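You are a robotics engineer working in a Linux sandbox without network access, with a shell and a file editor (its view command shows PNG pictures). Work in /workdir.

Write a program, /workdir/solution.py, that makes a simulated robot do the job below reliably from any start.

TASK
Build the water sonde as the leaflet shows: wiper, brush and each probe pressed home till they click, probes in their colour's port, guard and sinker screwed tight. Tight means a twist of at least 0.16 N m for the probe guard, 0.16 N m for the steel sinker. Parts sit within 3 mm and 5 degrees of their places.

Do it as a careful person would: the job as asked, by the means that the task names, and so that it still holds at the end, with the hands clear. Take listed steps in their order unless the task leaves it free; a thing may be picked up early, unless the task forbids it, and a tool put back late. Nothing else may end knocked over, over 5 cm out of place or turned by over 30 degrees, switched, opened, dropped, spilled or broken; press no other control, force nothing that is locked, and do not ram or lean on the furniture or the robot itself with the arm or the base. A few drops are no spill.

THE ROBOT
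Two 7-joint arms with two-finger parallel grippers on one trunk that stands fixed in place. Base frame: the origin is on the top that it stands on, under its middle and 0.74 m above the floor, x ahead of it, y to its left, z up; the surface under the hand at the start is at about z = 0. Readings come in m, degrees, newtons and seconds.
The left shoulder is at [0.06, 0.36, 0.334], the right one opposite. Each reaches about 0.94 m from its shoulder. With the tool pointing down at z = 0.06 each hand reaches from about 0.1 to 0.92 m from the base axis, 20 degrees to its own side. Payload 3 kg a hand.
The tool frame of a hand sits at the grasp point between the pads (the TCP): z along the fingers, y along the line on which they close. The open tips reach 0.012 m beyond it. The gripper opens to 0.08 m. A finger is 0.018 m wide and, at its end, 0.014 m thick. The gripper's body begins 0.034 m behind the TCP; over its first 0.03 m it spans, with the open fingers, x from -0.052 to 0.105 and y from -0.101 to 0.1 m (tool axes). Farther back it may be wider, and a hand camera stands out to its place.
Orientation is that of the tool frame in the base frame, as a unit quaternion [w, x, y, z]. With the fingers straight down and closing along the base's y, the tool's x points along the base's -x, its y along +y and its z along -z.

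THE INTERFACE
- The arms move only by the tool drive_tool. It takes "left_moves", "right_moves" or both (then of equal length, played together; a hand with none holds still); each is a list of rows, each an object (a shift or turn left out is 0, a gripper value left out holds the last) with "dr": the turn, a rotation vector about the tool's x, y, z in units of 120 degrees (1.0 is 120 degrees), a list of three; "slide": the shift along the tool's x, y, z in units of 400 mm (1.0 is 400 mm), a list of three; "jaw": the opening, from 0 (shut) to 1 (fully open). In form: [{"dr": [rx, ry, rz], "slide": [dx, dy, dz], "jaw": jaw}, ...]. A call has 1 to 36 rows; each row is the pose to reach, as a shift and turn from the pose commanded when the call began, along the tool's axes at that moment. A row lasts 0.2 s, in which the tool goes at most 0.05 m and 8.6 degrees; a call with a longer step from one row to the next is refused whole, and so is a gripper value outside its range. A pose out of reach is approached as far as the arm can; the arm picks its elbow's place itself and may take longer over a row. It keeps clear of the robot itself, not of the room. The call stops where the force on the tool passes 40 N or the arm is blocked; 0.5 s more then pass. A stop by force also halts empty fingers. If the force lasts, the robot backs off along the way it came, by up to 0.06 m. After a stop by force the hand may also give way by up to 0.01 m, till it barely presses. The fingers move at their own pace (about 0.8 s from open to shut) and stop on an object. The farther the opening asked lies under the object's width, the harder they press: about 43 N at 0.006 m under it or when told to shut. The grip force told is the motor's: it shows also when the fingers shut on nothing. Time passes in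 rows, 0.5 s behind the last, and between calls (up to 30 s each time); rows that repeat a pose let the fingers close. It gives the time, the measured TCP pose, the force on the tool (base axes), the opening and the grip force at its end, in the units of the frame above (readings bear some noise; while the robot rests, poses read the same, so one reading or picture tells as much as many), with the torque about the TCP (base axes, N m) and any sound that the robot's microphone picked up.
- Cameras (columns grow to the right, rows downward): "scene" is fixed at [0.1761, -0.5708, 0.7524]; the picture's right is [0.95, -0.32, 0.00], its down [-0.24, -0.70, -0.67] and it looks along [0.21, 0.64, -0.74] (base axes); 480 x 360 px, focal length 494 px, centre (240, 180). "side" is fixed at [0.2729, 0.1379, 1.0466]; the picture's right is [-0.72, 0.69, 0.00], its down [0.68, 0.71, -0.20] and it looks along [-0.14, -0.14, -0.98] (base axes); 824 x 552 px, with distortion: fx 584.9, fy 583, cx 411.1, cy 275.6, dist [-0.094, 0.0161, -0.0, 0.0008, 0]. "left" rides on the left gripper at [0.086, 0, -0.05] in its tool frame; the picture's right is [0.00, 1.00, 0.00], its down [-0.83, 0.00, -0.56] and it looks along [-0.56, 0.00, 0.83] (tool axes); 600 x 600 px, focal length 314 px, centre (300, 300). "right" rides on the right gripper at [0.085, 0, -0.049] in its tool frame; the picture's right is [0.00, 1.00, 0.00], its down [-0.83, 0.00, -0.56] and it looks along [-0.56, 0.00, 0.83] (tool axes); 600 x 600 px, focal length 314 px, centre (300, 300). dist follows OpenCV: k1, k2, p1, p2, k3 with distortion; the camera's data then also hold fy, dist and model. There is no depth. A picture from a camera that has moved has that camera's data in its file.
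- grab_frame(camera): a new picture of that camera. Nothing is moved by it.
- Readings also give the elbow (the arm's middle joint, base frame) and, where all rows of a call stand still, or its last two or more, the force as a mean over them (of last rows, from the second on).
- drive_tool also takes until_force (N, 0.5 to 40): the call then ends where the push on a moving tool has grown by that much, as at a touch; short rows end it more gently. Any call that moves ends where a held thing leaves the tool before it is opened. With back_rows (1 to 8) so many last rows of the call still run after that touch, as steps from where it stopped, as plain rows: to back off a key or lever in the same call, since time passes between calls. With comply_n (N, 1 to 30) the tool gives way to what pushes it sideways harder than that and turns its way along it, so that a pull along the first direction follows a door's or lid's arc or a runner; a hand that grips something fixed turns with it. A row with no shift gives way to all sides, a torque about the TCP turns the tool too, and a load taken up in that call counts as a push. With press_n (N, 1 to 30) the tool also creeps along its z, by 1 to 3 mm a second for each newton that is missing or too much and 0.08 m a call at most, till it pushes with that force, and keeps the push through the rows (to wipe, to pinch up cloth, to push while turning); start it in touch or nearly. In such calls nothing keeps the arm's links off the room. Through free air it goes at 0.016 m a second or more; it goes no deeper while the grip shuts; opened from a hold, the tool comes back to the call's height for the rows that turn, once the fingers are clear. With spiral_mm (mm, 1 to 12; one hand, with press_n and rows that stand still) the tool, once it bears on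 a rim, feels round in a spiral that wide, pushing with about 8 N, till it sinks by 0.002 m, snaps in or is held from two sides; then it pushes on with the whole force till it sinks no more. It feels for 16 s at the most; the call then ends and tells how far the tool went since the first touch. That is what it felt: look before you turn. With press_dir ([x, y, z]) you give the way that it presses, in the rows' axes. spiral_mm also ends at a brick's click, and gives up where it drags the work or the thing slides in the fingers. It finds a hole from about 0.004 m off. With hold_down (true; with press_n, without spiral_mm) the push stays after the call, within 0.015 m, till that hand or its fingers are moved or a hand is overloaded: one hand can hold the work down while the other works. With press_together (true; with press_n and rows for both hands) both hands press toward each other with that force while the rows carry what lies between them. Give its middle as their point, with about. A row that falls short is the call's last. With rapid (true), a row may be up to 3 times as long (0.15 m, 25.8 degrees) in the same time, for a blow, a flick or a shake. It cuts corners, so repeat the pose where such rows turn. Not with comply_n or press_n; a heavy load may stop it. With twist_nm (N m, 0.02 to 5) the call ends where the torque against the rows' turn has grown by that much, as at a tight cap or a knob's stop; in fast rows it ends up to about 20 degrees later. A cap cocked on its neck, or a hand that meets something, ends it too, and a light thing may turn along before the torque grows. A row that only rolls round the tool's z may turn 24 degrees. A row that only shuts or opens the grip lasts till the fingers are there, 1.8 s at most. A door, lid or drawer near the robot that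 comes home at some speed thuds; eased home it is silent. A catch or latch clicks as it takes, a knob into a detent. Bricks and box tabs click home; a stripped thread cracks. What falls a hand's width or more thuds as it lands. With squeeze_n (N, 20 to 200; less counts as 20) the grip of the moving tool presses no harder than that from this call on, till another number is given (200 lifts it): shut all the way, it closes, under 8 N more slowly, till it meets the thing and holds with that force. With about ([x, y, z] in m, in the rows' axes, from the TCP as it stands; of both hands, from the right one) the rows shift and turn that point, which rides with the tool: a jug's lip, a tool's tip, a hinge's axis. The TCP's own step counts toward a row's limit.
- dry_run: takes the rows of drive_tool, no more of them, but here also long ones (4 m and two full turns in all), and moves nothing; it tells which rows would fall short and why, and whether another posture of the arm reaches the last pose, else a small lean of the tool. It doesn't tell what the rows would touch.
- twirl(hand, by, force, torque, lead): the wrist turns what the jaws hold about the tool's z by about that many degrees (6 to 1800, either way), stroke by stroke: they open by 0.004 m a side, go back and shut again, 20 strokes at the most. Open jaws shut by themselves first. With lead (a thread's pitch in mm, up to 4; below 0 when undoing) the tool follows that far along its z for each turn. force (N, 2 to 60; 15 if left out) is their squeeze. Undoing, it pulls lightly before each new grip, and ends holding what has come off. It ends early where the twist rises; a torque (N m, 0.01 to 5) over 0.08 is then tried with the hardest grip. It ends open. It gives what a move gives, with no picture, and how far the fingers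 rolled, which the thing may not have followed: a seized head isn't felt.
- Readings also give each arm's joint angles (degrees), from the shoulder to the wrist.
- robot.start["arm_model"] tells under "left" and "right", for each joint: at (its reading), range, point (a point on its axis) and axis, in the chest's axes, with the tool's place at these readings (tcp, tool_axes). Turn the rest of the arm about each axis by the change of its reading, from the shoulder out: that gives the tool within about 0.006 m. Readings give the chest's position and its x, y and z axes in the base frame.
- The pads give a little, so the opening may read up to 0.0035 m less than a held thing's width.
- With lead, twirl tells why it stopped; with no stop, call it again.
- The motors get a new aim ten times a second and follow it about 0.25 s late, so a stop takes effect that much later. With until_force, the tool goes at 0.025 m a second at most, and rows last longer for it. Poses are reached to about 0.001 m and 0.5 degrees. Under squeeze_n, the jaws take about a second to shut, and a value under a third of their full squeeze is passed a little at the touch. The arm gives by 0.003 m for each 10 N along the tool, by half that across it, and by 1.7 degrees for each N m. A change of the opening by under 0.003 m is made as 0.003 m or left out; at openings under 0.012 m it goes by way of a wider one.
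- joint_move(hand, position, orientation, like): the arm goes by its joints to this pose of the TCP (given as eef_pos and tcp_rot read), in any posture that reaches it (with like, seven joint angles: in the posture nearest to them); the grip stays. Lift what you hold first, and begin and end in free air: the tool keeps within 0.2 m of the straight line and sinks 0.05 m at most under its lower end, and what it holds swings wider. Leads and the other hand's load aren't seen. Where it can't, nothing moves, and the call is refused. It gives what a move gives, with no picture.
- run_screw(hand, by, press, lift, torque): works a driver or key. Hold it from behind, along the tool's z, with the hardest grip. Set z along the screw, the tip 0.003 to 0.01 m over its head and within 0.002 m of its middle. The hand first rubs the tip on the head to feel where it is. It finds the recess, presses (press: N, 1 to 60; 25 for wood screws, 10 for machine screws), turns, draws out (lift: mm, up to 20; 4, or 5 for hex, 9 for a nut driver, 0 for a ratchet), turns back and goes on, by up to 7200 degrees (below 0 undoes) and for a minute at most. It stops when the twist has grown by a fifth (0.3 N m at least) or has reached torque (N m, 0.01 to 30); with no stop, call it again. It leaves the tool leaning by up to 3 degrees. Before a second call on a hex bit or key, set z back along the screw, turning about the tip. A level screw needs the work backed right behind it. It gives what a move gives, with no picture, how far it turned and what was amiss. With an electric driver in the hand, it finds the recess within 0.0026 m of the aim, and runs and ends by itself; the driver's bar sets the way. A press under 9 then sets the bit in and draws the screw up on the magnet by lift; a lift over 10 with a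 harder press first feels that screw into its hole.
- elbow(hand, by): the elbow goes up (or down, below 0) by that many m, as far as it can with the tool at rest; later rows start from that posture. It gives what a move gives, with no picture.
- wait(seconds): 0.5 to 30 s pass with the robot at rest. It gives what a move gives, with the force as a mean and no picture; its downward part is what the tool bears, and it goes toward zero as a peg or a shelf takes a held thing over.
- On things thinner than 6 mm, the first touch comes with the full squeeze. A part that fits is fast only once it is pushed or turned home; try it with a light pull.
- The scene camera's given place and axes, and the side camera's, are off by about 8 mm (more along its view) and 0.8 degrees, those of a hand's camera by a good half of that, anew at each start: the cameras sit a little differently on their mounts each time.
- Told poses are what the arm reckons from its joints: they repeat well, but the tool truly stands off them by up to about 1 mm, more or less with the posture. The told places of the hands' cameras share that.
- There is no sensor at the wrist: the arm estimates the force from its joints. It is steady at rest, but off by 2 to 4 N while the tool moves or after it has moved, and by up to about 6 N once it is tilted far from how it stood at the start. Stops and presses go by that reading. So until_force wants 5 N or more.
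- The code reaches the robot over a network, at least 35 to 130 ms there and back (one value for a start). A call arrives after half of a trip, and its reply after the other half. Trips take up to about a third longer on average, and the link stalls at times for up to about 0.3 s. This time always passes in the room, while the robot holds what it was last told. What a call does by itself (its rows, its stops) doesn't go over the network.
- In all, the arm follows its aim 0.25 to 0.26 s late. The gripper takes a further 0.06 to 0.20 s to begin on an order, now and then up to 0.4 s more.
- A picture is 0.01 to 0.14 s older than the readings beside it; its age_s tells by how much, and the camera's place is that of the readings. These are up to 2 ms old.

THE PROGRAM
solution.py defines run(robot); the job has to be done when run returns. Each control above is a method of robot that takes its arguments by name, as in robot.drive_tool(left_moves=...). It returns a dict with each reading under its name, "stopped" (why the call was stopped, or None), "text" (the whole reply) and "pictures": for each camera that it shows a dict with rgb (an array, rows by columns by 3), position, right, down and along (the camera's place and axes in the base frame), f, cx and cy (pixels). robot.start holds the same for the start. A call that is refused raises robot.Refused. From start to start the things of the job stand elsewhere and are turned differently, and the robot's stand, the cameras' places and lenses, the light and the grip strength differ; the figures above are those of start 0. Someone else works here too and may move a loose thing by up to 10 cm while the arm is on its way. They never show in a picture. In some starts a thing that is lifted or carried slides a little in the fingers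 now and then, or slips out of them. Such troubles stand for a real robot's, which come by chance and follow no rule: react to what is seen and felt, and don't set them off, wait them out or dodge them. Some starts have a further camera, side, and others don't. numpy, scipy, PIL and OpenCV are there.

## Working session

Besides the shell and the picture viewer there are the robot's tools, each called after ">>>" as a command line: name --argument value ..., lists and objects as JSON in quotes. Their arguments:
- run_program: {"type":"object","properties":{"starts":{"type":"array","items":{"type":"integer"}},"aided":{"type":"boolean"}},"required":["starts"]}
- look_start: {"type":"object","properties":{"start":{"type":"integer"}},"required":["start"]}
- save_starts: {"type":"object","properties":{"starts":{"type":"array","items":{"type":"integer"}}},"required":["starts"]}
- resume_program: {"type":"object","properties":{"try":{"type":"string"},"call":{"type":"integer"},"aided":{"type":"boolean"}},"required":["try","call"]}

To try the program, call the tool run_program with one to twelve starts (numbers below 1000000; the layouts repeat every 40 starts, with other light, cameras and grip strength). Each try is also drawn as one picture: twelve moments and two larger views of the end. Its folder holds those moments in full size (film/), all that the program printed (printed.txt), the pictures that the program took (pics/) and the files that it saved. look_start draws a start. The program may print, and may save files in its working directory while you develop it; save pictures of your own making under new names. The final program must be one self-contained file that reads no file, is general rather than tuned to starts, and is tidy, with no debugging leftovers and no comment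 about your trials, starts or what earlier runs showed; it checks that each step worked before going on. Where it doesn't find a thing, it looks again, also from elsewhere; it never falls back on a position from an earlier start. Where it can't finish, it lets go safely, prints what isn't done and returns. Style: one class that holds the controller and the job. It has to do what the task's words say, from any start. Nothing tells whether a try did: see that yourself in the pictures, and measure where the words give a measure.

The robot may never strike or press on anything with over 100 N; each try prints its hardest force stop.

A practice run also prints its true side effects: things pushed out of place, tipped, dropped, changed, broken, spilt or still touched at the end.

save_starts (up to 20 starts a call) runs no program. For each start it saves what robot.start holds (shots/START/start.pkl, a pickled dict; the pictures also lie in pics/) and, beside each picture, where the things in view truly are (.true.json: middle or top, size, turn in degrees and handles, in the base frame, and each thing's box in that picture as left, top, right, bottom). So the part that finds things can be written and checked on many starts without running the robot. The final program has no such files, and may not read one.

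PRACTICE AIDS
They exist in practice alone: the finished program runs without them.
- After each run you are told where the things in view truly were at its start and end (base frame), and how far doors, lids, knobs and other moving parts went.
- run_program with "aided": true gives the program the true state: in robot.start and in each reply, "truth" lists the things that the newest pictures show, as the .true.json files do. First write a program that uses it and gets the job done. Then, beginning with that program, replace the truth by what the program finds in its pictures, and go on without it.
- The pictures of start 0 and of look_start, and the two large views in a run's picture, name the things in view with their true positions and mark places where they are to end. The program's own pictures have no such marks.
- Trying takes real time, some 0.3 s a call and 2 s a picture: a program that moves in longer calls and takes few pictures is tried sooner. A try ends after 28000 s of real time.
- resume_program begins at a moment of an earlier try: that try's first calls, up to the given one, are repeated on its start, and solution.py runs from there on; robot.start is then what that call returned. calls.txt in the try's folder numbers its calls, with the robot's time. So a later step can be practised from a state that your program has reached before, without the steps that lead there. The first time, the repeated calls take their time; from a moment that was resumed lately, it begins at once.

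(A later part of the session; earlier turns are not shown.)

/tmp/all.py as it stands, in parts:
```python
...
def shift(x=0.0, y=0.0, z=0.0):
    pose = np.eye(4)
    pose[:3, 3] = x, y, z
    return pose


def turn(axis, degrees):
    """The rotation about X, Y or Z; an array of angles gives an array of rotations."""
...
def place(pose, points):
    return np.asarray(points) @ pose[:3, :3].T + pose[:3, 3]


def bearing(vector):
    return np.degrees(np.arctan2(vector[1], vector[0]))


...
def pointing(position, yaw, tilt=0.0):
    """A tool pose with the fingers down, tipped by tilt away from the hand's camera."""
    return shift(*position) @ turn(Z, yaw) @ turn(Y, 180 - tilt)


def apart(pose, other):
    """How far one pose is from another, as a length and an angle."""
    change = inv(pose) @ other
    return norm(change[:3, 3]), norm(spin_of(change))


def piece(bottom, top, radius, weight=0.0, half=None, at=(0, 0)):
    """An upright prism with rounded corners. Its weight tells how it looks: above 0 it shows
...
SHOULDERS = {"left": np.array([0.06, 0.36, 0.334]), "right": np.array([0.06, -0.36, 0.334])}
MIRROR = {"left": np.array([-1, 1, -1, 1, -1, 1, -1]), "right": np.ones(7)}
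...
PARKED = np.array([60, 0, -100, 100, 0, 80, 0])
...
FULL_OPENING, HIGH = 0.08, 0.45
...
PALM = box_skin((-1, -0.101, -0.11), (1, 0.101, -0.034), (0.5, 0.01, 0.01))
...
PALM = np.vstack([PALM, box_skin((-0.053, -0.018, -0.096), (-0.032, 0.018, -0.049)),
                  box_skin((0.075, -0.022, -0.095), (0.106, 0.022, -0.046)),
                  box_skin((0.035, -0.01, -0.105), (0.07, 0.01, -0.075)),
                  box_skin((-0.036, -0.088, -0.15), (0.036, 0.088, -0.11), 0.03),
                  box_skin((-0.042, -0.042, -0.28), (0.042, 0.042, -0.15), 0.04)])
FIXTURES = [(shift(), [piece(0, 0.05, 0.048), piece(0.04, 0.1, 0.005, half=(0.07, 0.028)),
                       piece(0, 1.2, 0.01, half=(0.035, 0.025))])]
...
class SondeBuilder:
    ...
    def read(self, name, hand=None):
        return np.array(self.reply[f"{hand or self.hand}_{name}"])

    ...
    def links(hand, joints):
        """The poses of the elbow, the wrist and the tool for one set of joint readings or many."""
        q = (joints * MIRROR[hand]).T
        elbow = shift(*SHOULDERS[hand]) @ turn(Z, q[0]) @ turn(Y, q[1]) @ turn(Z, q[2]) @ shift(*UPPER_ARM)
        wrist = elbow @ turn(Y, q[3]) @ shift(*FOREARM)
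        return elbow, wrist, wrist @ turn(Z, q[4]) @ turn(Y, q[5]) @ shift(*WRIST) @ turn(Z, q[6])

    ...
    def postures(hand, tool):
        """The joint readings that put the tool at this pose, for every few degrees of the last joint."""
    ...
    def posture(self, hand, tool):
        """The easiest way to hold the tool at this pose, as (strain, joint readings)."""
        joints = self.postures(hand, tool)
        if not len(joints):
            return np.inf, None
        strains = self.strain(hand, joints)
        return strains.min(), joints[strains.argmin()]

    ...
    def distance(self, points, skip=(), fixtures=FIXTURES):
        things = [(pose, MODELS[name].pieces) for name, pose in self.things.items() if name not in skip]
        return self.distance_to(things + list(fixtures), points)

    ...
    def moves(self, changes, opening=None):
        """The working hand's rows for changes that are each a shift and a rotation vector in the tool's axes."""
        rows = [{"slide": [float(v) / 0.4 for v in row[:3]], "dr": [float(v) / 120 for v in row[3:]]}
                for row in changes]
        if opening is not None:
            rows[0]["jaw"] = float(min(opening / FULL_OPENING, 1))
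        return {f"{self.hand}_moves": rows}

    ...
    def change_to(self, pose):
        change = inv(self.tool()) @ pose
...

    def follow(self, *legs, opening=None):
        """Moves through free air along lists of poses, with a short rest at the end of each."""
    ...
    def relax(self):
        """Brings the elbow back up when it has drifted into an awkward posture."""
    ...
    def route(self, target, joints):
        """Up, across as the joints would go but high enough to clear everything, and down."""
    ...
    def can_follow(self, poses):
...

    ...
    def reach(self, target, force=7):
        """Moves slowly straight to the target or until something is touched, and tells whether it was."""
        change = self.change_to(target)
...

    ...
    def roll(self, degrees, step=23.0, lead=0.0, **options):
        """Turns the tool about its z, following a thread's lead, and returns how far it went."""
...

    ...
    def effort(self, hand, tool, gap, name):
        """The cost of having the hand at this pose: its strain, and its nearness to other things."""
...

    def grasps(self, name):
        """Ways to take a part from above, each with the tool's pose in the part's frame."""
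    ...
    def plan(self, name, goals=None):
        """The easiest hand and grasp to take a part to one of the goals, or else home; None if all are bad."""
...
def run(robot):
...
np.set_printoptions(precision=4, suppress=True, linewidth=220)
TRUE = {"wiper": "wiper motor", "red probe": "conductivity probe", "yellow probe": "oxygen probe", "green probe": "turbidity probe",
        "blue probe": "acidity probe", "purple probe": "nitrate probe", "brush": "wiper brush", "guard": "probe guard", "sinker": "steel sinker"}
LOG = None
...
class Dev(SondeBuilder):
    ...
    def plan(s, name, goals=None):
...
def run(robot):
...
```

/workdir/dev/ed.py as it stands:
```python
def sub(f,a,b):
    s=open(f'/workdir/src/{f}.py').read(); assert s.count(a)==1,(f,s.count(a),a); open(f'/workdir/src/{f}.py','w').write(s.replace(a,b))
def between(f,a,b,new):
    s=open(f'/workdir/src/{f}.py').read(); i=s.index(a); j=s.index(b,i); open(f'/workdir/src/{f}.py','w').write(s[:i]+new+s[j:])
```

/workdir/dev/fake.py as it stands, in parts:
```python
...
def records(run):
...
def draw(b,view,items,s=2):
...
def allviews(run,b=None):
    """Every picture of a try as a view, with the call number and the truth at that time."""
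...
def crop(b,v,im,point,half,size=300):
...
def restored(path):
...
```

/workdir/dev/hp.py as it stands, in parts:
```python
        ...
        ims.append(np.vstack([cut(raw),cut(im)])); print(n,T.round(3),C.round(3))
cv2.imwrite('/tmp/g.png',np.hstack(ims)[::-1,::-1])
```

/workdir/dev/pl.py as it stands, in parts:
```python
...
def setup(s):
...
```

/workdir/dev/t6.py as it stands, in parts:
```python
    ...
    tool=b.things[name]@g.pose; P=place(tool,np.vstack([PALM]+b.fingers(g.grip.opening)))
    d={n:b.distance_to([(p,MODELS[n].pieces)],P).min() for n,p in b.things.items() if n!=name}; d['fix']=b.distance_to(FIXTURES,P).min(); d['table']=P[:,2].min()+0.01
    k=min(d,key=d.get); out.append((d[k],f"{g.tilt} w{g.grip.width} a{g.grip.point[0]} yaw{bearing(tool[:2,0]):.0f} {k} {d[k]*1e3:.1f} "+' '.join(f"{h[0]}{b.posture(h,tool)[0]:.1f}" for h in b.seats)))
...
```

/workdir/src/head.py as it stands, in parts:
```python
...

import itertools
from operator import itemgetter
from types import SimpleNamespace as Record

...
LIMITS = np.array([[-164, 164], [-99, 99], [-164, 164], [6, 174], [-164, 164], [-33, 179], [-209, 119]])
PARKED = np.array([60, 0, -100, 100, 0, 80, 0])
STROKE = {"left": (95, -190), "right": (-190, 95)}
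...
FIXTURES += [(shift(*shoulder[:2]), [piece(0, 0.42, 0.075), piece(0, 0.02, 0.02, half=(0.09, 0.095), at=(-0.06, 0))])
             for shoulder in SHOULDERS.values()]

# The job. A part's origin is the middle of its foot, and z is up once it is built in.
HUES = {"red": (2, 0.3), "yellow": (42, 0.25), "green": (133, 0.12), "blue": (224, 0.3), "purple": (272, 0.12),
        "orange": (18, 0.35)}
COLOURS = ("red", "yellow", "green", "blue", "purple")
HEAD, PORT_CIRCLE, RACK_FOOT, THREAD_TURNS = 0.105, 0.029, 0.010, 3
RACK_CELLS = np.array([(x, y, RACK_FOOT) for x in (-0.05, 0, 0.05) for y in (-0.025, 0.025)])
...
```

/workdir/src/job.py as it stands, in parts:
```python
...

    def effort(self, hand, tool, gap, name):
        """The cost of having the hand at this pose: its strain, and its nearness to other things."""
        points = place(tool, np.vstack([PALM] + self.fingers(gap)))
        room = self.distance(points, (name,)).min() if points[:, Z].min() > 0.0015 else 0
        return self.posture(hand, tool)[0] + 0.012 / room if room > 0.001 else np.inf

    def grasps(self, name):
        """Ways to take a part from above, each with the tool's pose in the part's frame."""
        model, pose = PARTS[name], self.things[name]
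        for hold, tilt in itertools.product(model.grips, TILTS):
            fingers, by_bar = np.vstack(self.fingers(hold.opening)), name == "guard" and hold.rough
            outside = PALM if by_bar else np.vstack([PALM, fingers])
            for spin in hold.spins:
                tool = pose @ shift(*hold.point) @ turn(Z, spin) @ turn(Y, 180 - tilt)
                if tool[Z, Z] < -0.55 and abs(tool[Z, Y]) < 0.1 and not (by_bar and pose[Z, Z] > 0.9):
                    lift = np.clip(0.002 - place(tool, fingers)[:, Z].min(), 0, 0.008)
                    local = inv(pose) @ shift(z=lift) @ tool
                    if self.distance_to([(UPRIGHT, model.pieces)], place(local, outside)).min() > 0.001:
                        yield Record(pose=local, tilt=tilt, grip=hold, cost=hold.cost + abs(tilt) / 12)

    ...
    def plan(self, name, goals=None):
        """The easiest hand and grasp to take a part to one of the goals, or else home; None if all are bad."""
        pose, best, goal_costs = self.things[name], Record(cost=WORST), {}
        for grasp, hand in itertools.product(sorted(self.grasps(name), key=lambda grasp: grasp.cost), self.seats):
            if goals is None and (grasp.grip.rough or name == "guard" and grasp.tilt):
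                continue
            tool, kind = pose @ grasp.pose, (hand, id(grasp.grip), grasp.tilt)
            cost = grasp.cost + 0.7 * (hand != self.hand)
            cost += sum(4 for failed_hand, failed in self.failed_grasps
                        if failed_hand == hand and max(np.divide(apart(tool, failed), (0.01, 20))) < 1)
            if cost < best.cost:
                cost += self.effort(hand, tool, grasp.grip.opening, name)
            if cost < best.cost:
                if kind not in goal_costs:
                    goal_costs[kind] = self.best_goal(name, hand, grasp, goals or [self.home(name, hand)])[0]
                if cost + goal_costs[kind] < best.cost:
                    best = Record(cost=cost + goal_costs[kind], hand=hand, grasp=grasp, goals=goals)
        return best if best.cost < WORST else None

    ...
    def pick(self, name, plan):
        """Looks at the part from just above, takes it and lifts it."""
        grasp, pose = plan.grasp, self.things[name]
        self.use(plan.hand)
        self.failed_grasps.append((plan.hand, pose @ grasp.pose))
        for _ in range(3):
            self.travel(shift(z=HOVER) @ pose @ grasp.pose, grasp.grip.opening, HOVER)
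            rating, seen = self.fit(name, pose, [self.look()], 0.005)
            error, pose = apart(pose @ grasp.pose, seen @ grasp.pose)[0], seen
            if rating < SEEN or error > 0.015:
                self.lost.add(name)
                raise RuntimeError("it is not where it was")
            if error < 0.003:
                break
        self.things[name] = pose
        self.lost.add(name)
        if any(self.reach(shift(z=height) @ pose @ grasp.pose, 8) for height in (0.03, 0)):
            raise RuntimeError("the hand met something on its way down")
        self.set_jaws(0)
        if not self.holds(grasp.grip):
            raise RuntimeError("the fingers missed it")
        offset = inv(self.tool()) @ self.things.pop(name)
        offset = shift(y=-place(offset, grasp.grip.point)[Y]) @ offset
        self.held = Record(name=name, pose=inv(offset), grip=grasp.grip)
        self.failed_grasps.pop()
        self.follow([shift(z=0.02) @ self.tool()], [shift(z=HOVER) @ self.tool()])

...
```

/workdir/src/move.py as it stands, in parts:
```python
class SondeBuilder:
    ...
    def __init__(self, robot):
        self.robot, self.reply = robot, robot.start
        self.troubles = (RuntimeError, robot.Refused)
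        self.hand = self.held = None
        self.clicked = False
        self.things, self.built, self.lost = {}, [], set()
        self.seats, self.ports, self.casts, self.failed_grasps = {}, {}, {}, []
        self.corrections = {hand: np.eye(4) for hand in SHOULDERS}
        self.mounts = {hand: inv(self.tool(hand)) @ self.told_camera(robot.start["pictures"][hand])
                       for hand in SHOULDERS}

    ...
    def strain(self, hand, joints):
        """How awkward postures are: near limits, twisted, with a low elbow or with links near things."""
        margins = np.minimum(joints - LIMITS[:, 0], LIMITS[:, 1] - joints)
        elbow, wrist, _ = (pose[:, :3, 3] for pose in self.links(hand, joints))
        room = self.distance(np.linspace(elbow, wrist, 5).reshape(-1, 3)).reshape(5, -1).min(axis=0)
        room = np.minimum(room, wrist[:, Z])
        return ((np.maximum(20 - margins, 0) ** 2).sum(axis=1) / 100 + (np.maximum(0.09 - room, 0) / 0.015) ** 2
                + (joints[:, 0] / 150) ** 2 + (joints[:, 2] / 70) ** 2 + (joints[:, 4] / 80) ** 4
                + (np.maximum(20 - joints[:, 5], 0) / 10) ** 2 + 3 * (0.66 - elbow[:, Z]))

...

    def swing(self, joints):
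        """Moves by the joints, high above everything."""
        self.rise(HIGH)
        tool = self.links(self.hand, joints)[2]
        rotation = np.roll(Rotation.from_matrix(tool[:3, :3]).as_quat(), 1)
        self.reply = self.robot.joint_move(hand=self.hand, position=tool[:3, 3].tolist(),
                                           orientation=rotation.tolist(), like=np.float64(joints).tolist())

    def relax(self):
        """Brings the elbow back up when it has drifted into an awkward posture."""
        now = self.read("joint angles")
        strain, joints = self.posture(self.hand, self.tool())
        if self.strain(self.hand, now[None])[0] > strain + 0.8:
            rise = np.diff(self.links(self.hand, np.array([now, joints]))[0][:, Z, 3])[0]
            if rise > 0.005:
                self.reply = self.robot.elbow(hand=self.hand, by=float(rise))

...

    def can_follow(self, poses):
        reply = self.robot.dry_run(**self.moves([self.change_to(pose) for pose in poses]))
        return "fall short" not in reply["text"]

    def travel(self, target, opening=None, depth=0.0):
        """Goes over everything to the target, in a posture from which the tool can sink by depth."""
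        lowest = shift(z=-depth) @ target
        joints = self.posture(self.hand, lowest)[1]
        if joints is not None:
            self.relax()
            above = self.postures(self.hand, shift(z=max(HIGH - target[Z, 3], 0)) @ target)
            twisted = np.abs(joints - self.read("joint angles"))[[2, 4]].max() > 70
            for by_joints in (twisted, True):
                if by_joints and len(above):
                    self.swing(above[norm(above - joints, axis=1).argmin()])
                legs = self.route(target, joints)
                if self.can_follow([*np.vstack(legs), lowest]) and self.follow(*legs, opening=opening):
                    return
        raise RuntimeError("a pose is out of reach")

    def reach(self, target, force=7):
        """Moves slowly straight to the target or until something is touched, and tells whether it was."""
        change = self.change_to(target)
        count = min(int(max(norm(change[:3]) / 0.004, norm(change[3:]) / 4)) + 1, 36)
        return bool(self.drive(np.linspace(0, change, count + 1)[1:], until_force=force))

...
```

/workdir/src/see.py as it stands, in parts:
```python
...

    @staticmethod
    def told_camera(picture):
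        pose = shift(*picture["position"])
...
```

```bash
cd /workdir && for d in runs/022* runs/023* runs/024* runs/025*; do echo "-- $d"; grep -E "^(hover|find|held) guard|^plan guard [0-9]+ [lr]" $d/log.txt | sed "s/yaw.*true [-0-9.]* //; s/guard //; s/ cost.*//" | head -12 | cut -c1-90 | paste -sd'|' | cut -c1-900; done
```

```text
-- runs/022_start0
find [4, 6, 20, 22, 24] r0.68 err[-0.7 0.2 -0.5] tilt 90|find [141, 143] r0.69 err[0.4 0.2 -0.5] tilt 90|find [164, 166] r0.70 err[-0.2 -0.6 -0.5] tilt 90|plan 4 left tilt 45 w 0.0315|find [171, 173] r0.69 err[-0.2 -0.4 -0.5] tilt 90|plan 4 right tilt 35 w 0.0315|hover #179 r0.43 d [ 0.3 -1.4  0. ] err[1.0 -1.7 -0.5] tilt 90|find [193, 195] r0.73 err[0.2 -0.0 -0.5] tilt 0|plan 0 left tilt 0 w 0.0315|hover #202 r0.81 d [-1.2 -0.6  0. ] err[-0.9 -0.6 -0.5] tilt 0|held #210 r0.44 d [-0.5 -0.1 -0.3] err[-0.7 0.4 -0.1] tilt 0
-- runs/022_start48
find [4, 6, 20, 22, 24] r0.64 err[0.7 -0.0 -0.5] tilt 90|find [173, 175] r0.39 err[11.3 -13.4 -0.5] tilt 90|plan 4 right tilt -92 w 0.0125|hover #183 r0.49 d [ 8.8 -9.1  0. ] err[19.8 -22.8 -0.5] tilt 90|hover #186 r0.47 d [ 0.2 -0.3  0. ] err[20.2 -23.0 -0.5] tilt 90|find [200, 202] r0.53 err[1.1 -0.8 -11.5] tilt 143|plan 4 right tilt 67 w 0.0315|hover #205 r0.15 d [ 0.7 -1.5  0. ] err[1.2 -2.8 -11.5] tilt 143|find [208, 210] r0.51 err[1.4 -0.8 -11.5] tilt 143|plan 4 right tilt -67 w 0.0315|hover #214 r0.21 d [-0.4  7.5  0. ] err[0.7 6.5 -11.5] tilt 143|hover #217 r0.22 d [0.9 1.9 0. ] err[1.1 8.0 -11.5] tilt 143
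-- runs/022_start49
find [10, 12, 14] r0.68 err[-3.5 0.3 -0.5] tilt 90|find [160, 162] r0.51 err[27.3 7.6 -0.5] tilt 90|plan 4 right tilt 55 w 0.0125|hover #165 r0.37 d [0.4 0.4 0. ] err[27.7 7.7 -0.5] tilt 90|find [172, 174] r0.63 err[-1.3 0.6 -0.5] tilt 90|plan 4 right tilt 35 w 0.0315|hover #178 r0.53 d [-0.1 -0.9  0. ] err[-1.5 -0.0 -0.5] tilt 90|find [192, 194] r0.75 err[-0.8 0.5 -0.5] tilt 0|plan 0 right tilt 0 w 0.0315|hover #198 r0.77 d [ 0.8 -0.4  0. ] err[-0.1 0.2 -0.5] tilt 0|held #205 r0.47 d [-0.7 -0.1 -0.4] err[-0.7 -0.4 -0.9] tilt 0
-- runs/023_start48

-- runs/024_start48

-- runs/025_start41
find [5, 8, 28, 31, 34] r0.74 err[-1.7 1.1 -0.5] tilt 90|find [259, 262] r0.67 err[-1.4 0.4 -0.5] tilt 90|plan 2 right tilt 35 w 0.0315|hover #267 r0.55 d [ 1.3 -0.9  0. ] err[-0.1 -0.5 -0.5] tilt 90|find [278, 281] r0.45 err[-1.7 1.8 -11.5] tilt 143|plan 2 right tilt 35 w 0.0315|hover #284 r0.38 d [-3.3  5.6  0. ] err[-5.9 4.5 -11.5] tilt 143|hover #287 r0.36 d [-0.  -0.4  0. ] err[-6.0 4.1 -11.5] tilt 143|find [293, 296] r0.48 err[-0.9 1.1 -11.5] tilt 143|plan 2 right tilt 55 w 0.0315|hover #299 r0.27 d [-3.5  1.1  0. ] err[-4.0 3.0 -11.5] tilt 143|hover #302 r0.28 d [0.5 2.5 0. ] err[-4.4 4.0 -11.5] tilt 143
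-- runs/025_start42
find [5, 8, 29, 32, 35] r0.61 err[-1.4 1.1 -0.5] tilt 90|find [114, 117] r0.62 err[-0.9 -0.2 -0.5] tilt 90|find [130, 133] r0.62 err[-0.2 -0.4 -0.5] tilt 90|find [142, 145] r0.61 err[-0.7 -0.8 -0.5] tilt 90|find [162, 165] r0.62 err[-0.8 -0.4 -0.5] tilt 90|find [175, 178] r0.63 err[0.9 2.1 -0.5] tilt 90
-- runs/025_start43
find [5, 8, 28, 31, 34] r0.59 err[-1.1 -0.3 -0.5] tilt 90|find [164, 167] r0.52 err[0.4 -0.1 -0.5] tilt 90|find [187, 190] r0.63 err[0.4 0.1 -0.5] tilt 90|plan 4 right tilt 45 w 0.0315|hover #193 r0.51 d [-1.3  0.4  0. ] err[-0.8 0.9 -0.5] tilt 90|find [210, 213] r0.72 err[-0.6 -0.2 -0.5] tilt 0|plan 0 left tilt 0 w 0.0315|hover #219 r0.70 d [ 1.3 -0.   0. ] err[0.6 -0.2 -0.5] tilt 0|held #227 r0.37 d [ 1.5  0.1 -0. ] err[1.5 1.6 -0.7] tilt 1
-- runs/025_start45
find [5, 8, 28, 31, 34] r0.72 err[0.2 -1.5 -0.5] tilt 90|find [188, 191] r0.68 err[-0.2 -0.5 -0.5] tilt 90|plan 4 left tilt 80 w 0.0315|find [200, 203] r0.68 err[-0.2 -0.3 -0.5] tilt 90|plan 4 left tilt -80 w 0.0315|find [212, 215] r0.68 err[0.2 -0.9 -0.5] tilt 90|plan 4 left tilt -55 w 0.0125|find [221, 224] r0.68 err[-0.1 -1.0 -0.5] tilt 90|plan 4 left tilt -67 w 0.0125|find [230, 233] r0.69 err[0.0 -0.5 -0.5] tilt 90|plan 4 left tilt 80 w 0.0315|hover #236 r0.27 d [-10.  -18.7   0. ] err[-8.9 -19.6 -0.5] tilt 90
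-- runs/025_start46
find [5, 8, 29, 32, 35] r0.63 err[1.2 1.0 -0.5] tilt 90|find [184, 187] r0.59 err[-1.1 1.5 -0.5] tilt 90|find [234, 237] r0.67 err[1.1 0.2 -0.5] tilt 90|plan 4 right tilt 35 w 0.0315|find [246, 249] r0.57 err[-0.0 2.0 -0.5] tilt 90|plan 4 right tilt 35 w 0.0315|find [256, 259] r0.56 err[0.4 1.9 -0.5] tilt 90|plan 4 right tilt 35 w 0.0315|find [266, 269] r0.54 err[-0.1 1.9 -0.5] tilt 90|find [273, 276] r0.58 err[-0.1 2.0 -0.5] tilt 90|find [280, 283] r0.57 err[0.4 2.1 -0.5] tilt 90
-- runs/025_start47
find [5, 8, 28, 31, 34] r0.71 err[-1.0 0.4 -0.5] tilt 90|find [236, 239] r0.61 err[0.3 -0.7 -0.5] tilt 90|plan 4 left tilt 55 w 0.0315|find [248, 251] r0.61 err[0.7 -0.2 -0.5] tilt 90|plan 4 left tilt -55 w 0.0315|find [260, 263] r0.62 err[0.6 -0.5 -0.5] tilt 90|plan 4 left tilt 35 w 0.0125|find [272, 275] r0.61 err[0.7 -0.3 -0.5] tilt 90|plan 4 left tilt -35 w 0.0125|find [284, 287] r0.61 err[0.7 -0.4 -0.5] tilt 90|plan 4 left tilt 80 w 0.0315|find [296, 299] r0.61 err[0.3 -0.3 -0.5] tilt 90
-- runs/025_start50
find [5, 8, 28, 31, 34] r0.69 err[-1.0 1.0 -0.5] tilt 90|find [179, 182] r0.68 err[-2.0 -1.3 -0.5] tilt 90|find [202, 205] r0.67 err[-1.2 -0.6 -0.5] tilt 90|plan 4 right tilt 67 w 0.0315|hover #208 r0.39 d [ 0.4 -0.9  0. ] err[-1.0 -1.5 -0.5] tilt 90|find [223, 226] r0.72 err[-1.6 -0.6 -0.5] tilt 0|plan 0 right tilt 0 w 0.0315|hover #229 r0.69 d [ 0.5 -0.1  0. ] err[-1.2 -0.7 -0.5] tilt 0|held #236 r0.40 d [-0.8 -0.1 -1.3] err[-0.7 -1.6 -1.0] tilt 0
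-- runs/025_start51
find [5, 8, 29, 32, 35] r0.66 err[-0.5 0.3 -0.5] tilt 90|find [191, 194] r0.68 err[1.7 2.0 -0.5] tilt 90|plan 4 right tilt -45 w 0.0125|hover #200 r0.17 d [0.5 4.8 0. ] err[1.8 6.9 -0.5] tilt 90|find [207, 210] r0.66 err[-0.4 -0.0 -0.5] tilt 90|plan 4 right tilt 67 w 0.0315|hover #213 r0.37 d [ 0.5 -1.4  0. ] err[-0.7 -1.3 -0.5] tilt 90|find [224, 227] r0.53 err[2.1 5.0 -11.5] tilt 143|plan 4 right tilt -92 w 0.0125|find [233, 236] r0.47 err[0.8 -0.5 -11.5] tilt 143|plan 4 left tilt -67 w 0.0125|hover #242 r0.11 d [-3.8  9.   0. ] err[7.1 1.7 -11.5] tilt 143
-- runs/025_start52
find [5, 8, 29, 32, 35] r0.70 err[0.6 0.2 -0.5] tilt 90|find [166, 169] r0.56 err[0.2 0.5 -0.5] tilt 90|find [220, 223] r0.67 err[0.3 0.2 -0.5] tilt 90|plan 4 right tilt 55 w 0.0315|hover #226 r0.54 d [-0.1  1.1  0. ] err[0.8 0.6 -0.5] tilt 90|find [241, 244] r0.76 err[0.3 0.3 -0.5] tilt 0|plan 0 right tilt 0 w 0.0315|hover #247 r0.75 d [0.3 0.2 0. ] err[0.6 0.5 -0.5] tilt 0|held #254 r0.55 d [ 0.1  0.  -0.7] err[0.7 -0.1 -1.5] tilt 0
-- runs/025_start53
find [5, 8, 28, 31, 34] r0.70 err[-1.2 0.2 -0.5] tilt 90|find [167, 170] r0.26 err[-22.5 34.9 -0.5] tilt 90|find [190, 193] r0.55 err[-2.9 0.1 -0.5] tilt 90|plan 16 left tilt 80 w 0.0125|hover #199 r0.56 d [2.7 0.4 0. ] err[0.7 0.2 -0.5] tilt 90|hover #202 r0.57 d [ 0.1 -0.2  0. ] err[0.8 0.1 -0.5] tilt 90|find [217, 220] r0.71 err[0.7 1.4 -0.5] tilt 90|plan 3 left tilt 67 w 0.0315|hover #223 r0.43 d [0.7 1.  0. ] err[0.6 2.4 -0.5] tilt 90|find [238, 241] r0.73 err[0.0 0.6 -0.5] tilt 0|plan 0 left tilt 0 w 0.0315|hover #244 r0.59 d [0.4 0.1 0. ] err[0.4 0.7 -0.5] tilt 0
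```

```bash
cd /workdir/dev && cat > t5.py <<'EOF'
from fake import *
tiles=[]
for run,st,ns in(('025_start51',188,(191,194,200,224,227,242)),('025_start41',186,(259,267,278,281,284,293)),('025_start53',164,(167,170,190,193,199,238))):
    f=sorted(glob.glob(f'/workdir/runs/{run}/state_*.pkl'),key=lambda s:int(s.split('_')[-1][:-4]))[-1]
    b,V=allviews(run,restored(f))
    for v in V:
        if v.n in ns:
            t=v.truth.get('probe guard'); im=draw(b,v,[])
            c=crop(b,v,im,np.array(t['centre']),0.095,300); cv2.putText(c,f"{run[-2:]} {v.n}",(4,16),0,.55,(0,255,255),1); tiles.append(c)
cv2.imwrite('/tmp/g.png',np.vstack([np.hstack(tiles[k:k+6]) for k in range(0,18,6)]))
EOF
python t5.py
```

```text
(no output)
```

View /tmp/g.png

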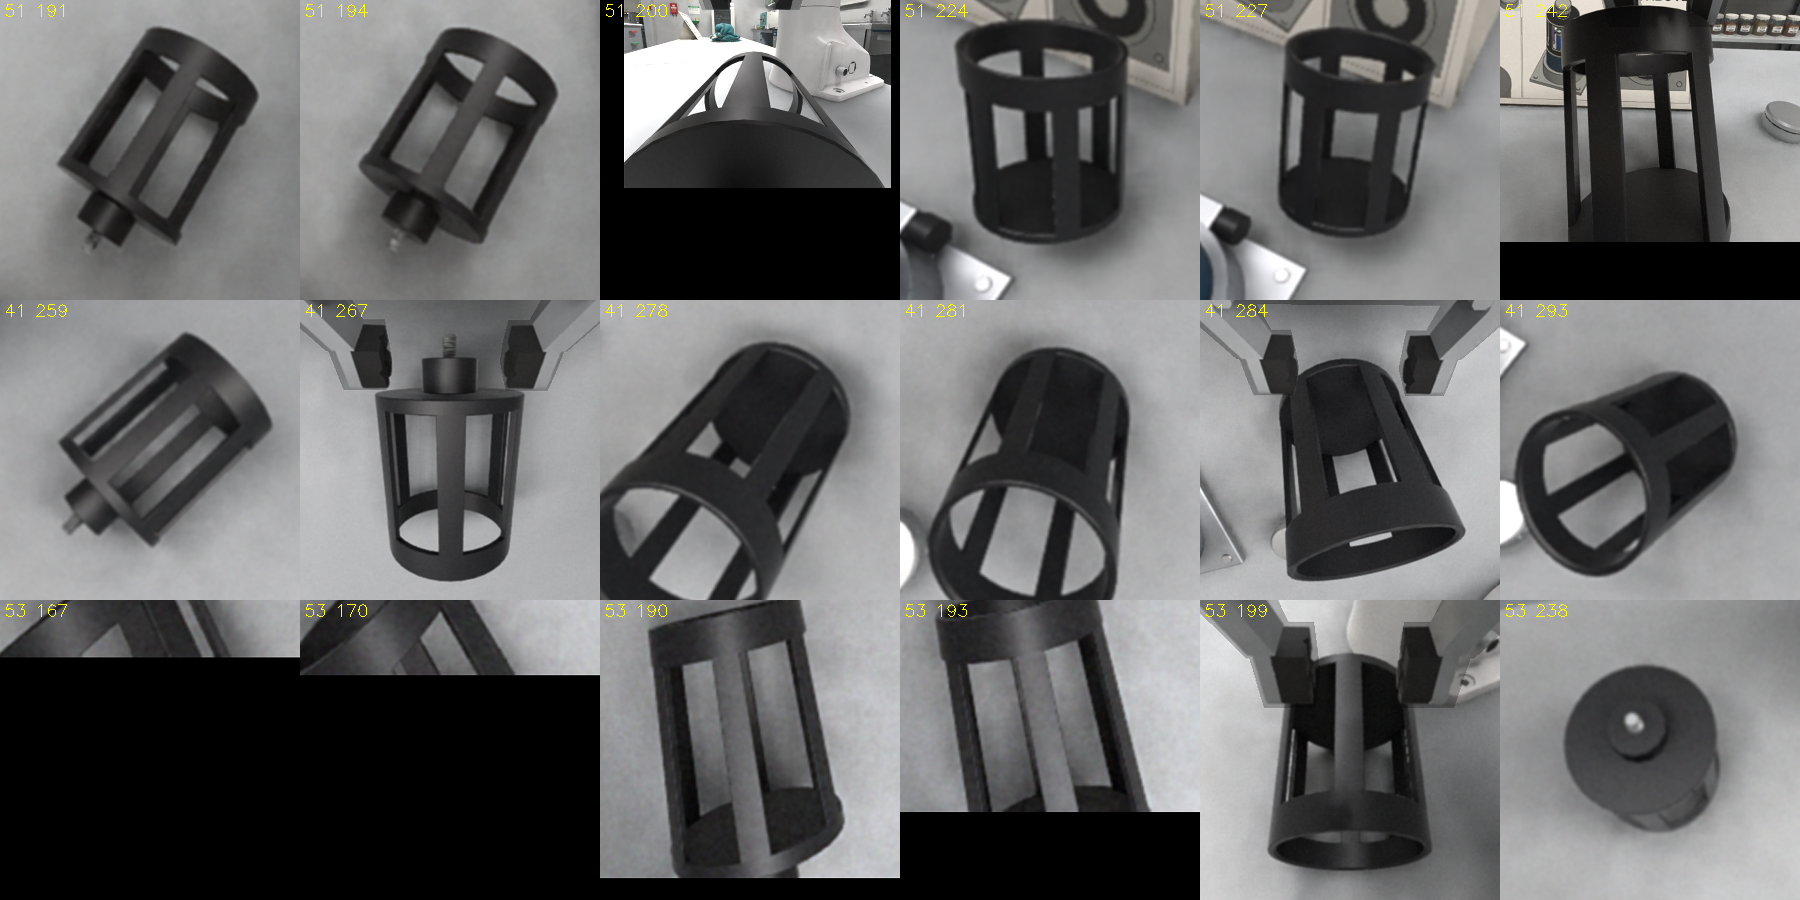

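```bash
cd /workdir/dev && grep -E "^(find|hover|held) sinker" ../runs/025_start50/log.txt | cut -c1-110 | tail -7;  grep -E "^(find|hover) green" ../runs/025_start42/log.txt | cut -c1-110; cat > t5.py <<'EOF'
from fake import *
tiles=[]
for run,nm,half,lo in(('025_start50','steel sinker',0.04,270),('025_start42','turbidity probe',0.06,110)):
    f=sorted(glob.glob(f'/workdir/runs/{run}/state_*.pkl'),key=lambda s:int(s.split('_')[-1][:-4]))[-1]
    b,V=allviews(run,restored(f))
    for v in [v for v in V if v.n>lo and nm in v.truth][:6]:
        t=v.truth.get(nm); im=draw(b,v,[])
        c=crop(b,v,im,np.array(t['centre']),half,300); cv2.putText(c,f"{run[-2:]} {v.n}",(4,16),0,.55,(0,255,255),1); tiles.append(c)
cv2.imwrite('/tmp/g.png',np.vstack([np.hstack(tiles[k:k+6]) for k in range(0,12,6)]))
EOF
python t5.py
```

```text
find sinker [300, 303] r0.70 err[-0.3 1.0 0.0] yaw 0.0 true 8.0 tilt 180
hover sinker #306 r0.50 d [ 0.7 -1.4  0. ] err[0.4 -0.4 0.0] yaw 0.0 true 8.0 tilt 180
held sinker #313 r0.28 d [-0.   0.   0.3] err[-0.4 -0.6 0.1] yaw -9.5 true -1.0 tilt 180
held sinker #333 r0.27 d [-0.1  0.1  0.2] err[-0.3 -0.8 -0.0] yaw -9.0 true -1.0 tilt 179
held sinker #353 r0.27 d [ 0.2 -0.1  0.3] err[-0.5 -0.1 0.0] yaw -8.8 true -1.0 tilt 179
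held sinker #373 r0.26 d [-0.1  0.   0.2] err[0.3 -0.6 0.6] yaw -9.2 true -1.0 tilt 180
held sinker #393 r0.26 d [ 0.  -0.  -0.4] err[-0.1 -1.0 -0.3] yaw -9.0 true -1.0 tilt 180
hover green probe #103 r0.86 d [ 0.7 -1.7  0. ] err[-0.1 0.2 0.0] yaw 0.0 true -112.0 tilt 0
find green probe [114, 117] r0.47 err[-4.0 -8.8 35.0] yaw 0.0 true -4.0 tilt 79
hover green probe #123 r0.61 d [10.4 12.3  0. ] err[6.4 3.4 35.0] yaw 0.0 true -4.0 tilt 79
find green probe [130, 133] r0.57 err[-1.4 1.3 35.0] yaw 0.0 true -4.0 tilt 79
hover green probe #137 r0.49 d [15.6 -0.3  0. ] err[14.2 1.0 35.0] yaw 0.0 true -4.0 tilt 79
find green probe [142, 145] r0.55 err[-2.0 -4.6 35.0] yaw 0.0 true -4.0 tilt 79
hover green probe #148 r0.53 d [-10.1  -2.7   0. ] err[-12.1 -7.3 35.0] yaw 0.0 true -4.0 tilt 79
hover green probe #151 r0.48 d [-3.5 -0.6  0. ] err[-15.6 -7.9 35.0] yaw 0.0 true -4.0 tilt 79
hover green probe #154 r0.46 d [-1.1  1.5  0. ] err[-16.7 -6.4 35.0] yaw 0.0 true -4.0 tilt 79
find green probe [162, 165] r0.52 err[-2.5 2.6 35.0] yaw 0.0 true -4.0 tilt 79
hover green probe #171 r0.48 d [17.8  1.4  0. ] err[15.3 4.0 35.0] yaw 0.0 true -4.0 tilt 79
find green probe [175, 178] r0.59 err[-3.3 -12.8 35.0] yaw 0.0 true -4.0 tilt 79
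hover green probe #181 r0.60 d [16.5 27.4  0. ] err[13.2 14.5 35.0] yaw 0.0 true -4.0 tilt 79
```

View /tmp/g.png

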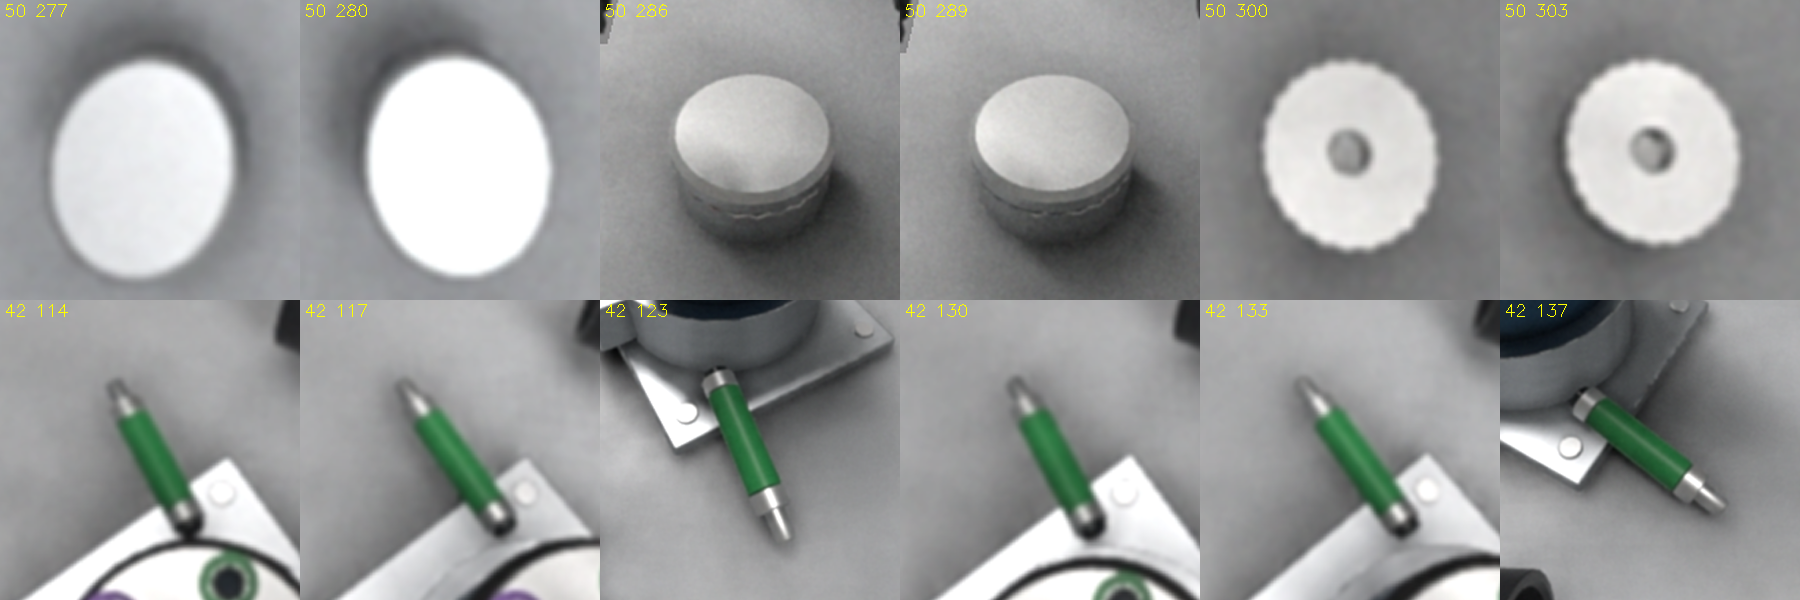

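```bash
cd /workdir/dev && cat > t5.py <<'EOF'
from fake import *
rec=records('025_start42')
print([t for t in rec[123][2]['truth'] if 'turb' in t['name'] or 'guard' in t['name']])
b=restored('/workdir/runs/025_start45/state_185.pkl')
for xy in((0.39,-0.69),(0.35,-0.72),(0.42,-0.66)):
    T=pointing((*xy,0.45),-45); Q=b.postures('right',T); Q=Q[(abs(Q[:,0]-35)<12)&(Q[:,1]<5)]
    for q in Q[:4]: print(xy,q.round(),b.links('right',q)[0][:3,3].round(2))
for q in([35,-25,-65,110,-22,80,0],[35,-30,-70,110,-28,80,0],[35,-20,-70,105,-19,82,0]):
    e,w,t=b.links('right',np.array(q,float)); print(q,e[:3,3],w[:3,3],t[:3,3],t[:3,2])
EOF
python t5.py
```

```text
[{'name': 'turbidity probe', 'centre': [0.324, -0.013, 0.012], 'size': [0.014, 0.014, 0.074], 'yaw': -4.0, 'tilt': 79, 'foot_top_z': [-0.004, 0.027]}, {'name': 'probe guard', 'centre': [0.453, -0.049, 0.043], 'size': [0.085, 0.085, 0.131], 'yaw': 28.0, 'tilt': 90, 'foot_top_z': [-0.007, 0.092]}]
(0.39, -0.69) [ 27. -37. -55. 118. -30.  85.  25.] [-0.04 -0.49  0.62]
(0.39, -0.69) [ 31. -41. -57. 118. -33.  88.  28.] [-0.05 -0.51  0.6 ]
(0.39, -0.69) [ 35. -45. -58. 117. -37.  90.  31.] [-0.06 -0.53  0.59]
(0.39, -0.69) [ 39. -49. -59. 117. -40.  93.  34.] [-0.06 -0.55  0.57]
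(0.35, -0.72) [ 24. -41. -56. 118. -33.  88.  22.] [-0.07 -0.49  0.6 ]
(0.35, -0.72) [ 28. -45. -58. 118. -37.  90.  25.] [-0.08 -0.51  0.59]
(0.35, -0.72) [ 32. -49. -58. 117. -40.  93.  28.] [-0.08 -0.53  0.57]
(0.35, -0.72) [ 36. -54. -58. 117. -44.  97.  31.] [-0.09 -0.55  0.55]
(0.42, -0.66) [ 24. -30. -51. 118. -23.  82.  25.] [-0.02 -0.47  0.63]
(0.42, -0.66) [ 29. -34. -54. 118. -27.  84.  28.] [-0.03 -0.48  0.62]
(0.42, -0.66) [ 34. -38. -56. 118. -31.  86.  31.] [-0.03 -0.5   0.61]
(0.42, -0.66) [ 38. -42. -58. 117. -34.  88.  34.] [-0.04 -0.52  0.6 ]
[35, -25, -65, 110, -22, 80, 0] [ 0.0194 -0.4797  0.6351] [ 0.3623 -0.67    0.6558] [ 0.4495 -0.7068  0.4518] [ 0.0345 -0.0012 -0.9994]
[35, -30, -70, 110, -28, 80, 0] [-0.0049 -0.5001  0.6218] [ 0.3212 -0.7181  0.6417] [ 0.4063 -0.7622  0.4383] [ 0.0366 -0.0135 -0.9992]
[35, -20, -70, 105, -19, 82, 0] [ 0.0377 -0.4703  0.6406] [ 0.3579 -0.6961  0.668 ] [ 0.4345 -0.743   0.4618] [ 0.007 -0.006 -1.   ]
```

```bash
cd /workdir/dev && cat > e1.py <<'EOF'
from ed import *
sub('head','PARKED = np.array([60, 0, -100, 100, 0, 80, 0])','PARKED = np.array([35, -40, -57, 115, -33, 88, 0])')
sub('head','''             for shoulder in SHOULDERS.values()]
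''','''             for shoulder in SHOULDERS.values()]
BERTH = [piece(0, 0.42, 0.08), piece(0, 0.16, 0.095), piece(0, 0.04, 0.04, half=(0.11, 0.115), at=(-0.06, 0))]
KEEP_OUT = {hand: FIXTURES[:1] + [(shift(*shoulder[:2]), BERTH) for shoulder in SHOULDERS.values()]
            + [(shift(*SHOULDERS[idle][:2]) @ turn(Z, PARKED[0] * MIRROR[idle][0]),
                [piece(0, 0.5, 0.085, half=(0.085, 0.155))])]
            for hand, idle in itertools.permutations(SHOULDERS)}
''')
sub('move','''        self.seats, self.ports, self.casts, self.failed_grasps = {}, {}, {}, []''','''        self.seats, self.ports, self.casts, self.failures = {}, {}, {}, []''')
sub('move','''        room = self.distance(np.linspace(elbow, wrist, 5).reshape(-1, 3)).reshape(5, -1).min(axis=0)
        room = np.minimum(room, wrist[:, Z])
''','''        room = self.distance(np.linspace(elbow, wrist, 5).reshape(-1, 3), fixtures=KEEP_OUT[hand])
        room = np.minimum(room.reshape(5, -1).min(axis=0), wrist[:, Z])
''')
sub('move','''    @staticmethod
    def fingers(gap):''','''    def posture_near(self, tool, joints):
        found = self.postures(self.hand, tool)
        if not len(found):
            raise RuntimeError("a pose is out of reach")
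        return found[norm(found - joints, axis=1).argmin()]

    @staticmethod
    def fingers(gap):''')
between('move','    def swing(self, joints):','    def relax(self):','''    def perch(self, tool):
        """The pose nearest to this one that is high above everything and well clear of the robot."""
        shoulder, wrist = SHOULDERS[self.hand][:2], place(tool, (0, 0, -0.15))[:2]
        span = norm(wrist - shoulder)
        x, y = shoulder + (wrist - shoulder) * np.clip(span, 0.36, 0.48) / span
        return shift(max(x, 0.25) - wrist[X], y - wrist[Y], HIGH - tool[Z, 3]) @ tool

    def swing(self, joints):
        """Moves by the joints, high above everything."""
        self.follow([shift(z=max(HIGH - 0.08 - self.tool()[Z, 3], 0)) @ self.tool(), self.perch(self.tool())])
        tool = self.links(self.hand, joints)[2]
        rotation = np.roll(Rotation.from_matrix(tool[:3, :3]).as_quat(), 1)
        self.reply = self.robot.joint_move(hand=self.hand, position=tool[:3, 3].tolist(),
                                           orientation=rotation.tolist(), like=np.float64(joints).tolist())

''')
between('move','    def can_follow(self, poses):','    def reach(self, target','''    def can_follow(self, poses):
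        changes = np.array([self.change_to(pose) for pose in poses])
        for last, spin in zip(changes[:, 3:], changes[1:, 3:]):
            if norm(spin - last) > 180:
                spin -= 360 * spin / norm(spin)
        return "fall short" not in self.robot.dry_run(**self.moves(changes))["text"]

    def travel(self, target, opening=None, depth=0.0):
        """Goes over everything to the target, in a posture from which the tool can sink by depth."""
        lowest = shift(z=-depth) @ target
        joints = self.posture(self.hand, lowest)[1]
        if joints is not None:
            self.relax()
            twisted = np.abs(joints - self.read("joint angles"))[[2, 4]].max() > 50
            for by_joints in (twisted, not twisted):
                with suppress(self.robot.Refused):
                    if by_joints:
                        self.swing(self.posture_near(self.perch(target), joints))
                    legs = self.route(target, self.posture_near(target, joints))
                    if self.can_follow([*np.vstack(legs), lowest]) and self.follow(*legs, opening=opening):
                        return
        self.failures.append((self.hand, lowest))
        raise RuntimeError("a pose is out of reach")

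''')
sub('head','import itertools\n','import itertools\nfrom contextlib import suppress\n')
between('job','    def effort(self','    def grasps(self','''    def effort(self, hand, tool, gap, name):
        """The cost of having the hand at this pose: its strain, its nearness to other things, and failures there."""
        points = place(tool, np.vstack([PALM] + self.fingers(gap)))
        room = self.distance(points, (name,), KEEP_OUT[hand]).min() if points[:, Z].min() > 0.0015 else 0
        if room < 0.001:
            return np.inf
        failures = sum(who == hand and max(np.divide(apart(tool, pose), (0.03, 40))) < 1 for who, pose in self.failures)
        return self.posture(hand, tool)[0] + 0.012 / room + 3 * failures

''')
sub('job','''            cost += sum(4 for failed_hand, failed in self.failed_grasps
                        if failed_hand == hand and max(np.divide(apart(tool, failed), (0.01, 20))) < 1)
''','')
sub('job','''        self.failed_grasps.append((plan.hand, pose @ grasp.pose))
''','')
sub('job','''        self.failed_grasps.pop()
''','')
EOF
PYTHONPATH=. python e1.py && (python pl.py $(seq 0 19) > /tmp/a.txt & python pl.py $(seq 20 39) > /tmp/b.txt; wait; cat /tmp/a.txt /tmp/b.txt)
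```

```text
0 r:2 r:3 r:3 r:2 r:2 r:4 l:4 l45:5S>l:1 l12:8 20s
1 r:2 r:2 r:3 r:2 r:2 r:4 lw12:7 r35:8S>r:1 l:4 19s
2 r-12:3 r:5 r:3 r:3 r:4 r:5 r-12:5 rw-55:10S>l:2 l12:3 29s
3 r:2 r:2 r:3 r:2 r:2 r:4 r:4 r45:5S>l:2 l:2 21s
4 r:2 r:3 r:3 r:2 r:2 r:4 l:4 lw-45:10S>l:1 l:2 20s
5 r:2 r:2 r:3 r:2 r:2 r:4 rw:5 l80:10S>l:1 l:2 21s
6 r:2 r:4 r:3 r:2 r:3 r:4 l:5 FAIL l:7 29s
7 l:3 l-12:5 l:3 r:3 l-12:4 r:5 r:4 l67:9S>l:1 l:3 34s
8 r:2 r:3 r:3 r:2 r:2 r:4 l:4 lw-92:14S>l:1 l:4 20s
9 r-35:7 r45:8 r-25:6 r-45:10 r-35:9 r-25:14 rw-25:6 r35:6S>r:4 r12:4 35s
10 r:3 r:4 r:3 r:4 r:3 r:4 r:3 r67:7S>r:2 l:4 21s
11 r:2 r:3 r:3 r:2 r:2 r:4 rw:6 r67:8S>r:1 r:2 22s
12 r:2 r:3 r:3 r:2 r:2 r:4 r:4 r55:6S>l:3 l:3 19s
13 r:2 r:2 r:3 r:2 r:2 r:4 r:5 lw80:12L>l67:7S>l:1 l12:6 21s
14 r-35:6 r-35:7 r-25:5 r-25:8 r-25:7 r-12:10 rw-25:7 r35:4S>r:4 r-12:4 37s
15 r:2 r:3 r:3 r:2 r:2 r:4 r:3 rw-45:9S>r:1 r:2 20s
16 r:2 r:3 r:3 r:2 r:2 r:4 r:4 r35:4S>l:2 l:2 21s
17 r:2 r:3 r:3 r:2 r:2 r:4 r:4 l80:10S>l:1 l:3 19s
18 r:2 r:3 r:3 r:2 r:2 r:4 rw:6 l80:9S>l:1 l:2 19s
19 r:2 r:2 r:3 r:2 r:2 r:4 rw12:6 rw-45:16S>r:1 r-12:3 24s
20 r12:3 r:5 r:3 r:3 r:4 r:5 l:4 r80:9S>r:2 r25:5 34s
21 r:2 r:3 r:3 r:2 r:2 r:4 r:3 rw-45:9S>l:2 l:2 20s
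22 r:2 r:2 r:3 r:2 r:2 r:4 lw25:16 r35:6S>l:2 l:2 23s
23 r:2 r:4 r:3 r:2 r:3 r:4 lw:6 rw-45:10S>r:1 r-12:3 27s
24 r:2 r:3 r:3 r:2 r:2 r:4 r:3 rw-92:13S>r:1 l25:7 23s
25 r-12:3 r:5 r:3 r:3 r:4 r:5 l:4 l80:13S>l:2 l:2 31s
26 r:2 r:3 r:3 r:2 r:2 r:4 rw:5 l35:5S>l:1 l:2 19s
27 r:2 r:3 r:3 r:2 r:2 r:4 l:4 r35:6S>r:1 l:3 19s
28 r:3 r:4 r:3 r:3 r:2 r:4 r:3 l45:6S>l:1 l:2 20s
29 r-12:3 r:5 l:3 r:3 l:3 l:5 FAIL lw80:15L>rw67:11L>rw-67:12S> l:3 39s
30 r:2 r:3 r:3 r:2 r:2 r:4 l:5 l67:7S>l:1 l12:5 20s
31 r:2 r:2 r:3 r:2 r:2 r:4 rw:6 l80:12S>l:1 l:2 20s
32 r:2 r:2 r:3 r:2 r:2 r:4 r:3 lw35:9S>l:1 l:2 22s
33 r-12:3 r-12:5 r:3 r:3 r:4 r:5 rw12:6 rw-67:15S>r:2 r12:3 27s
34 r:2 r:3 r:3 r:2 r:2 r:4 l:4 l35:6S>l:1 l:2 19s
35 r:2 r:3 r:3 r:2 r:2 r:4 r:4 lw92:13L>lw-92:14S>l:1 r:3 22s
36 r:2 r:2 r:3 r:2 r:2 r:4 lw:6 r35:4S>l:2 l:3 19s
37 r:2 r:3 r:3 r:2 r:2 r:4 r:3 rw-67:13S>r:1 l:3 23s
38 r:2 r:3 r:3 r:3 r:3 r:4 l:5 lw-35:8S>l:2 l:3 22s
39 r:2 r:3 r:3 r:3 r:2 r:4 r:4 r35:4S>l:2 l:2 18s
```

```bash
cd /workdir/dev && sed -i "s/b.distance_to(FIXTURES,P)/b.distance_to(KEEP_OUT[min(b.seats)],P)/" t6.py && python t6.py 29 brush; python - <<'EOF'
import sys; sys.path.insert(0,'/workdir/dev')
from pl import *
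b=setup(29); print({k:(v[:3,3].round(3),round(bearing(v[:2,0]))) for k,v in b.things.items() if 'probe' not in k},list(b.seats))
EOF
```

```text
35 w0.068 a0.0 yaw16 easel 0.0 l0.5 r0.4
35 w0.068 a0.0 yaw-164 sonde 0.0 l7.2 r9.5
35 w0.014 a0.0 yaw106 rack 0.0 l7.4 r1.0
35 w0.014 a0.0 yaw-74 sonde 0.0 l0.6 r2.1
35 w0.013 a0.022 yaw81 easel 0.0 l2.6 r0.5
35 w0.013 a0.022 yaw131 sonde 0.0 l10.1 r2.8
35 w0.013 a0.022 yaw106 sonde 0.0 l7.1 r1.0
35 w0.013 a0.022 yaw-99 sonde 0.0 l0.9 r5.9
35 w0.013 a0.022 yaw-74 sonde 0.0 l0.6 r1.7
35 w0.013 a0.022 yaw-49 easel 0.0 l0.6 r0.5
35 w0.013 a0.0 yaw81 easel 0.0 l2.7 r0.5
35 w0.013 a0.0 yaw131 sonde 0.0 l10.7 r2.7
{'sonde': (array([ 0.29, -0.1 ,  0.  ]), 0), 'rack': (array([0.271, 0.072, 0.   ]), -122), 'wiper': (array([0.223, 0.043, 0.01 ]), 0), 'easel': (array([ 0.621, -0.043,  0.   ]), 0), 'leaflet': (array([ 0.426, -0.043,  0.   ]), 0), 'brush': (array([ 0.395, -0.026,  0.   ]), -74), 'guard': (array([ 0.346, -0.309,  0.042]), -139), 'sinker': (array([ 0.127, -0.088,  0.   ]), 0)} ['left', 'right']
```

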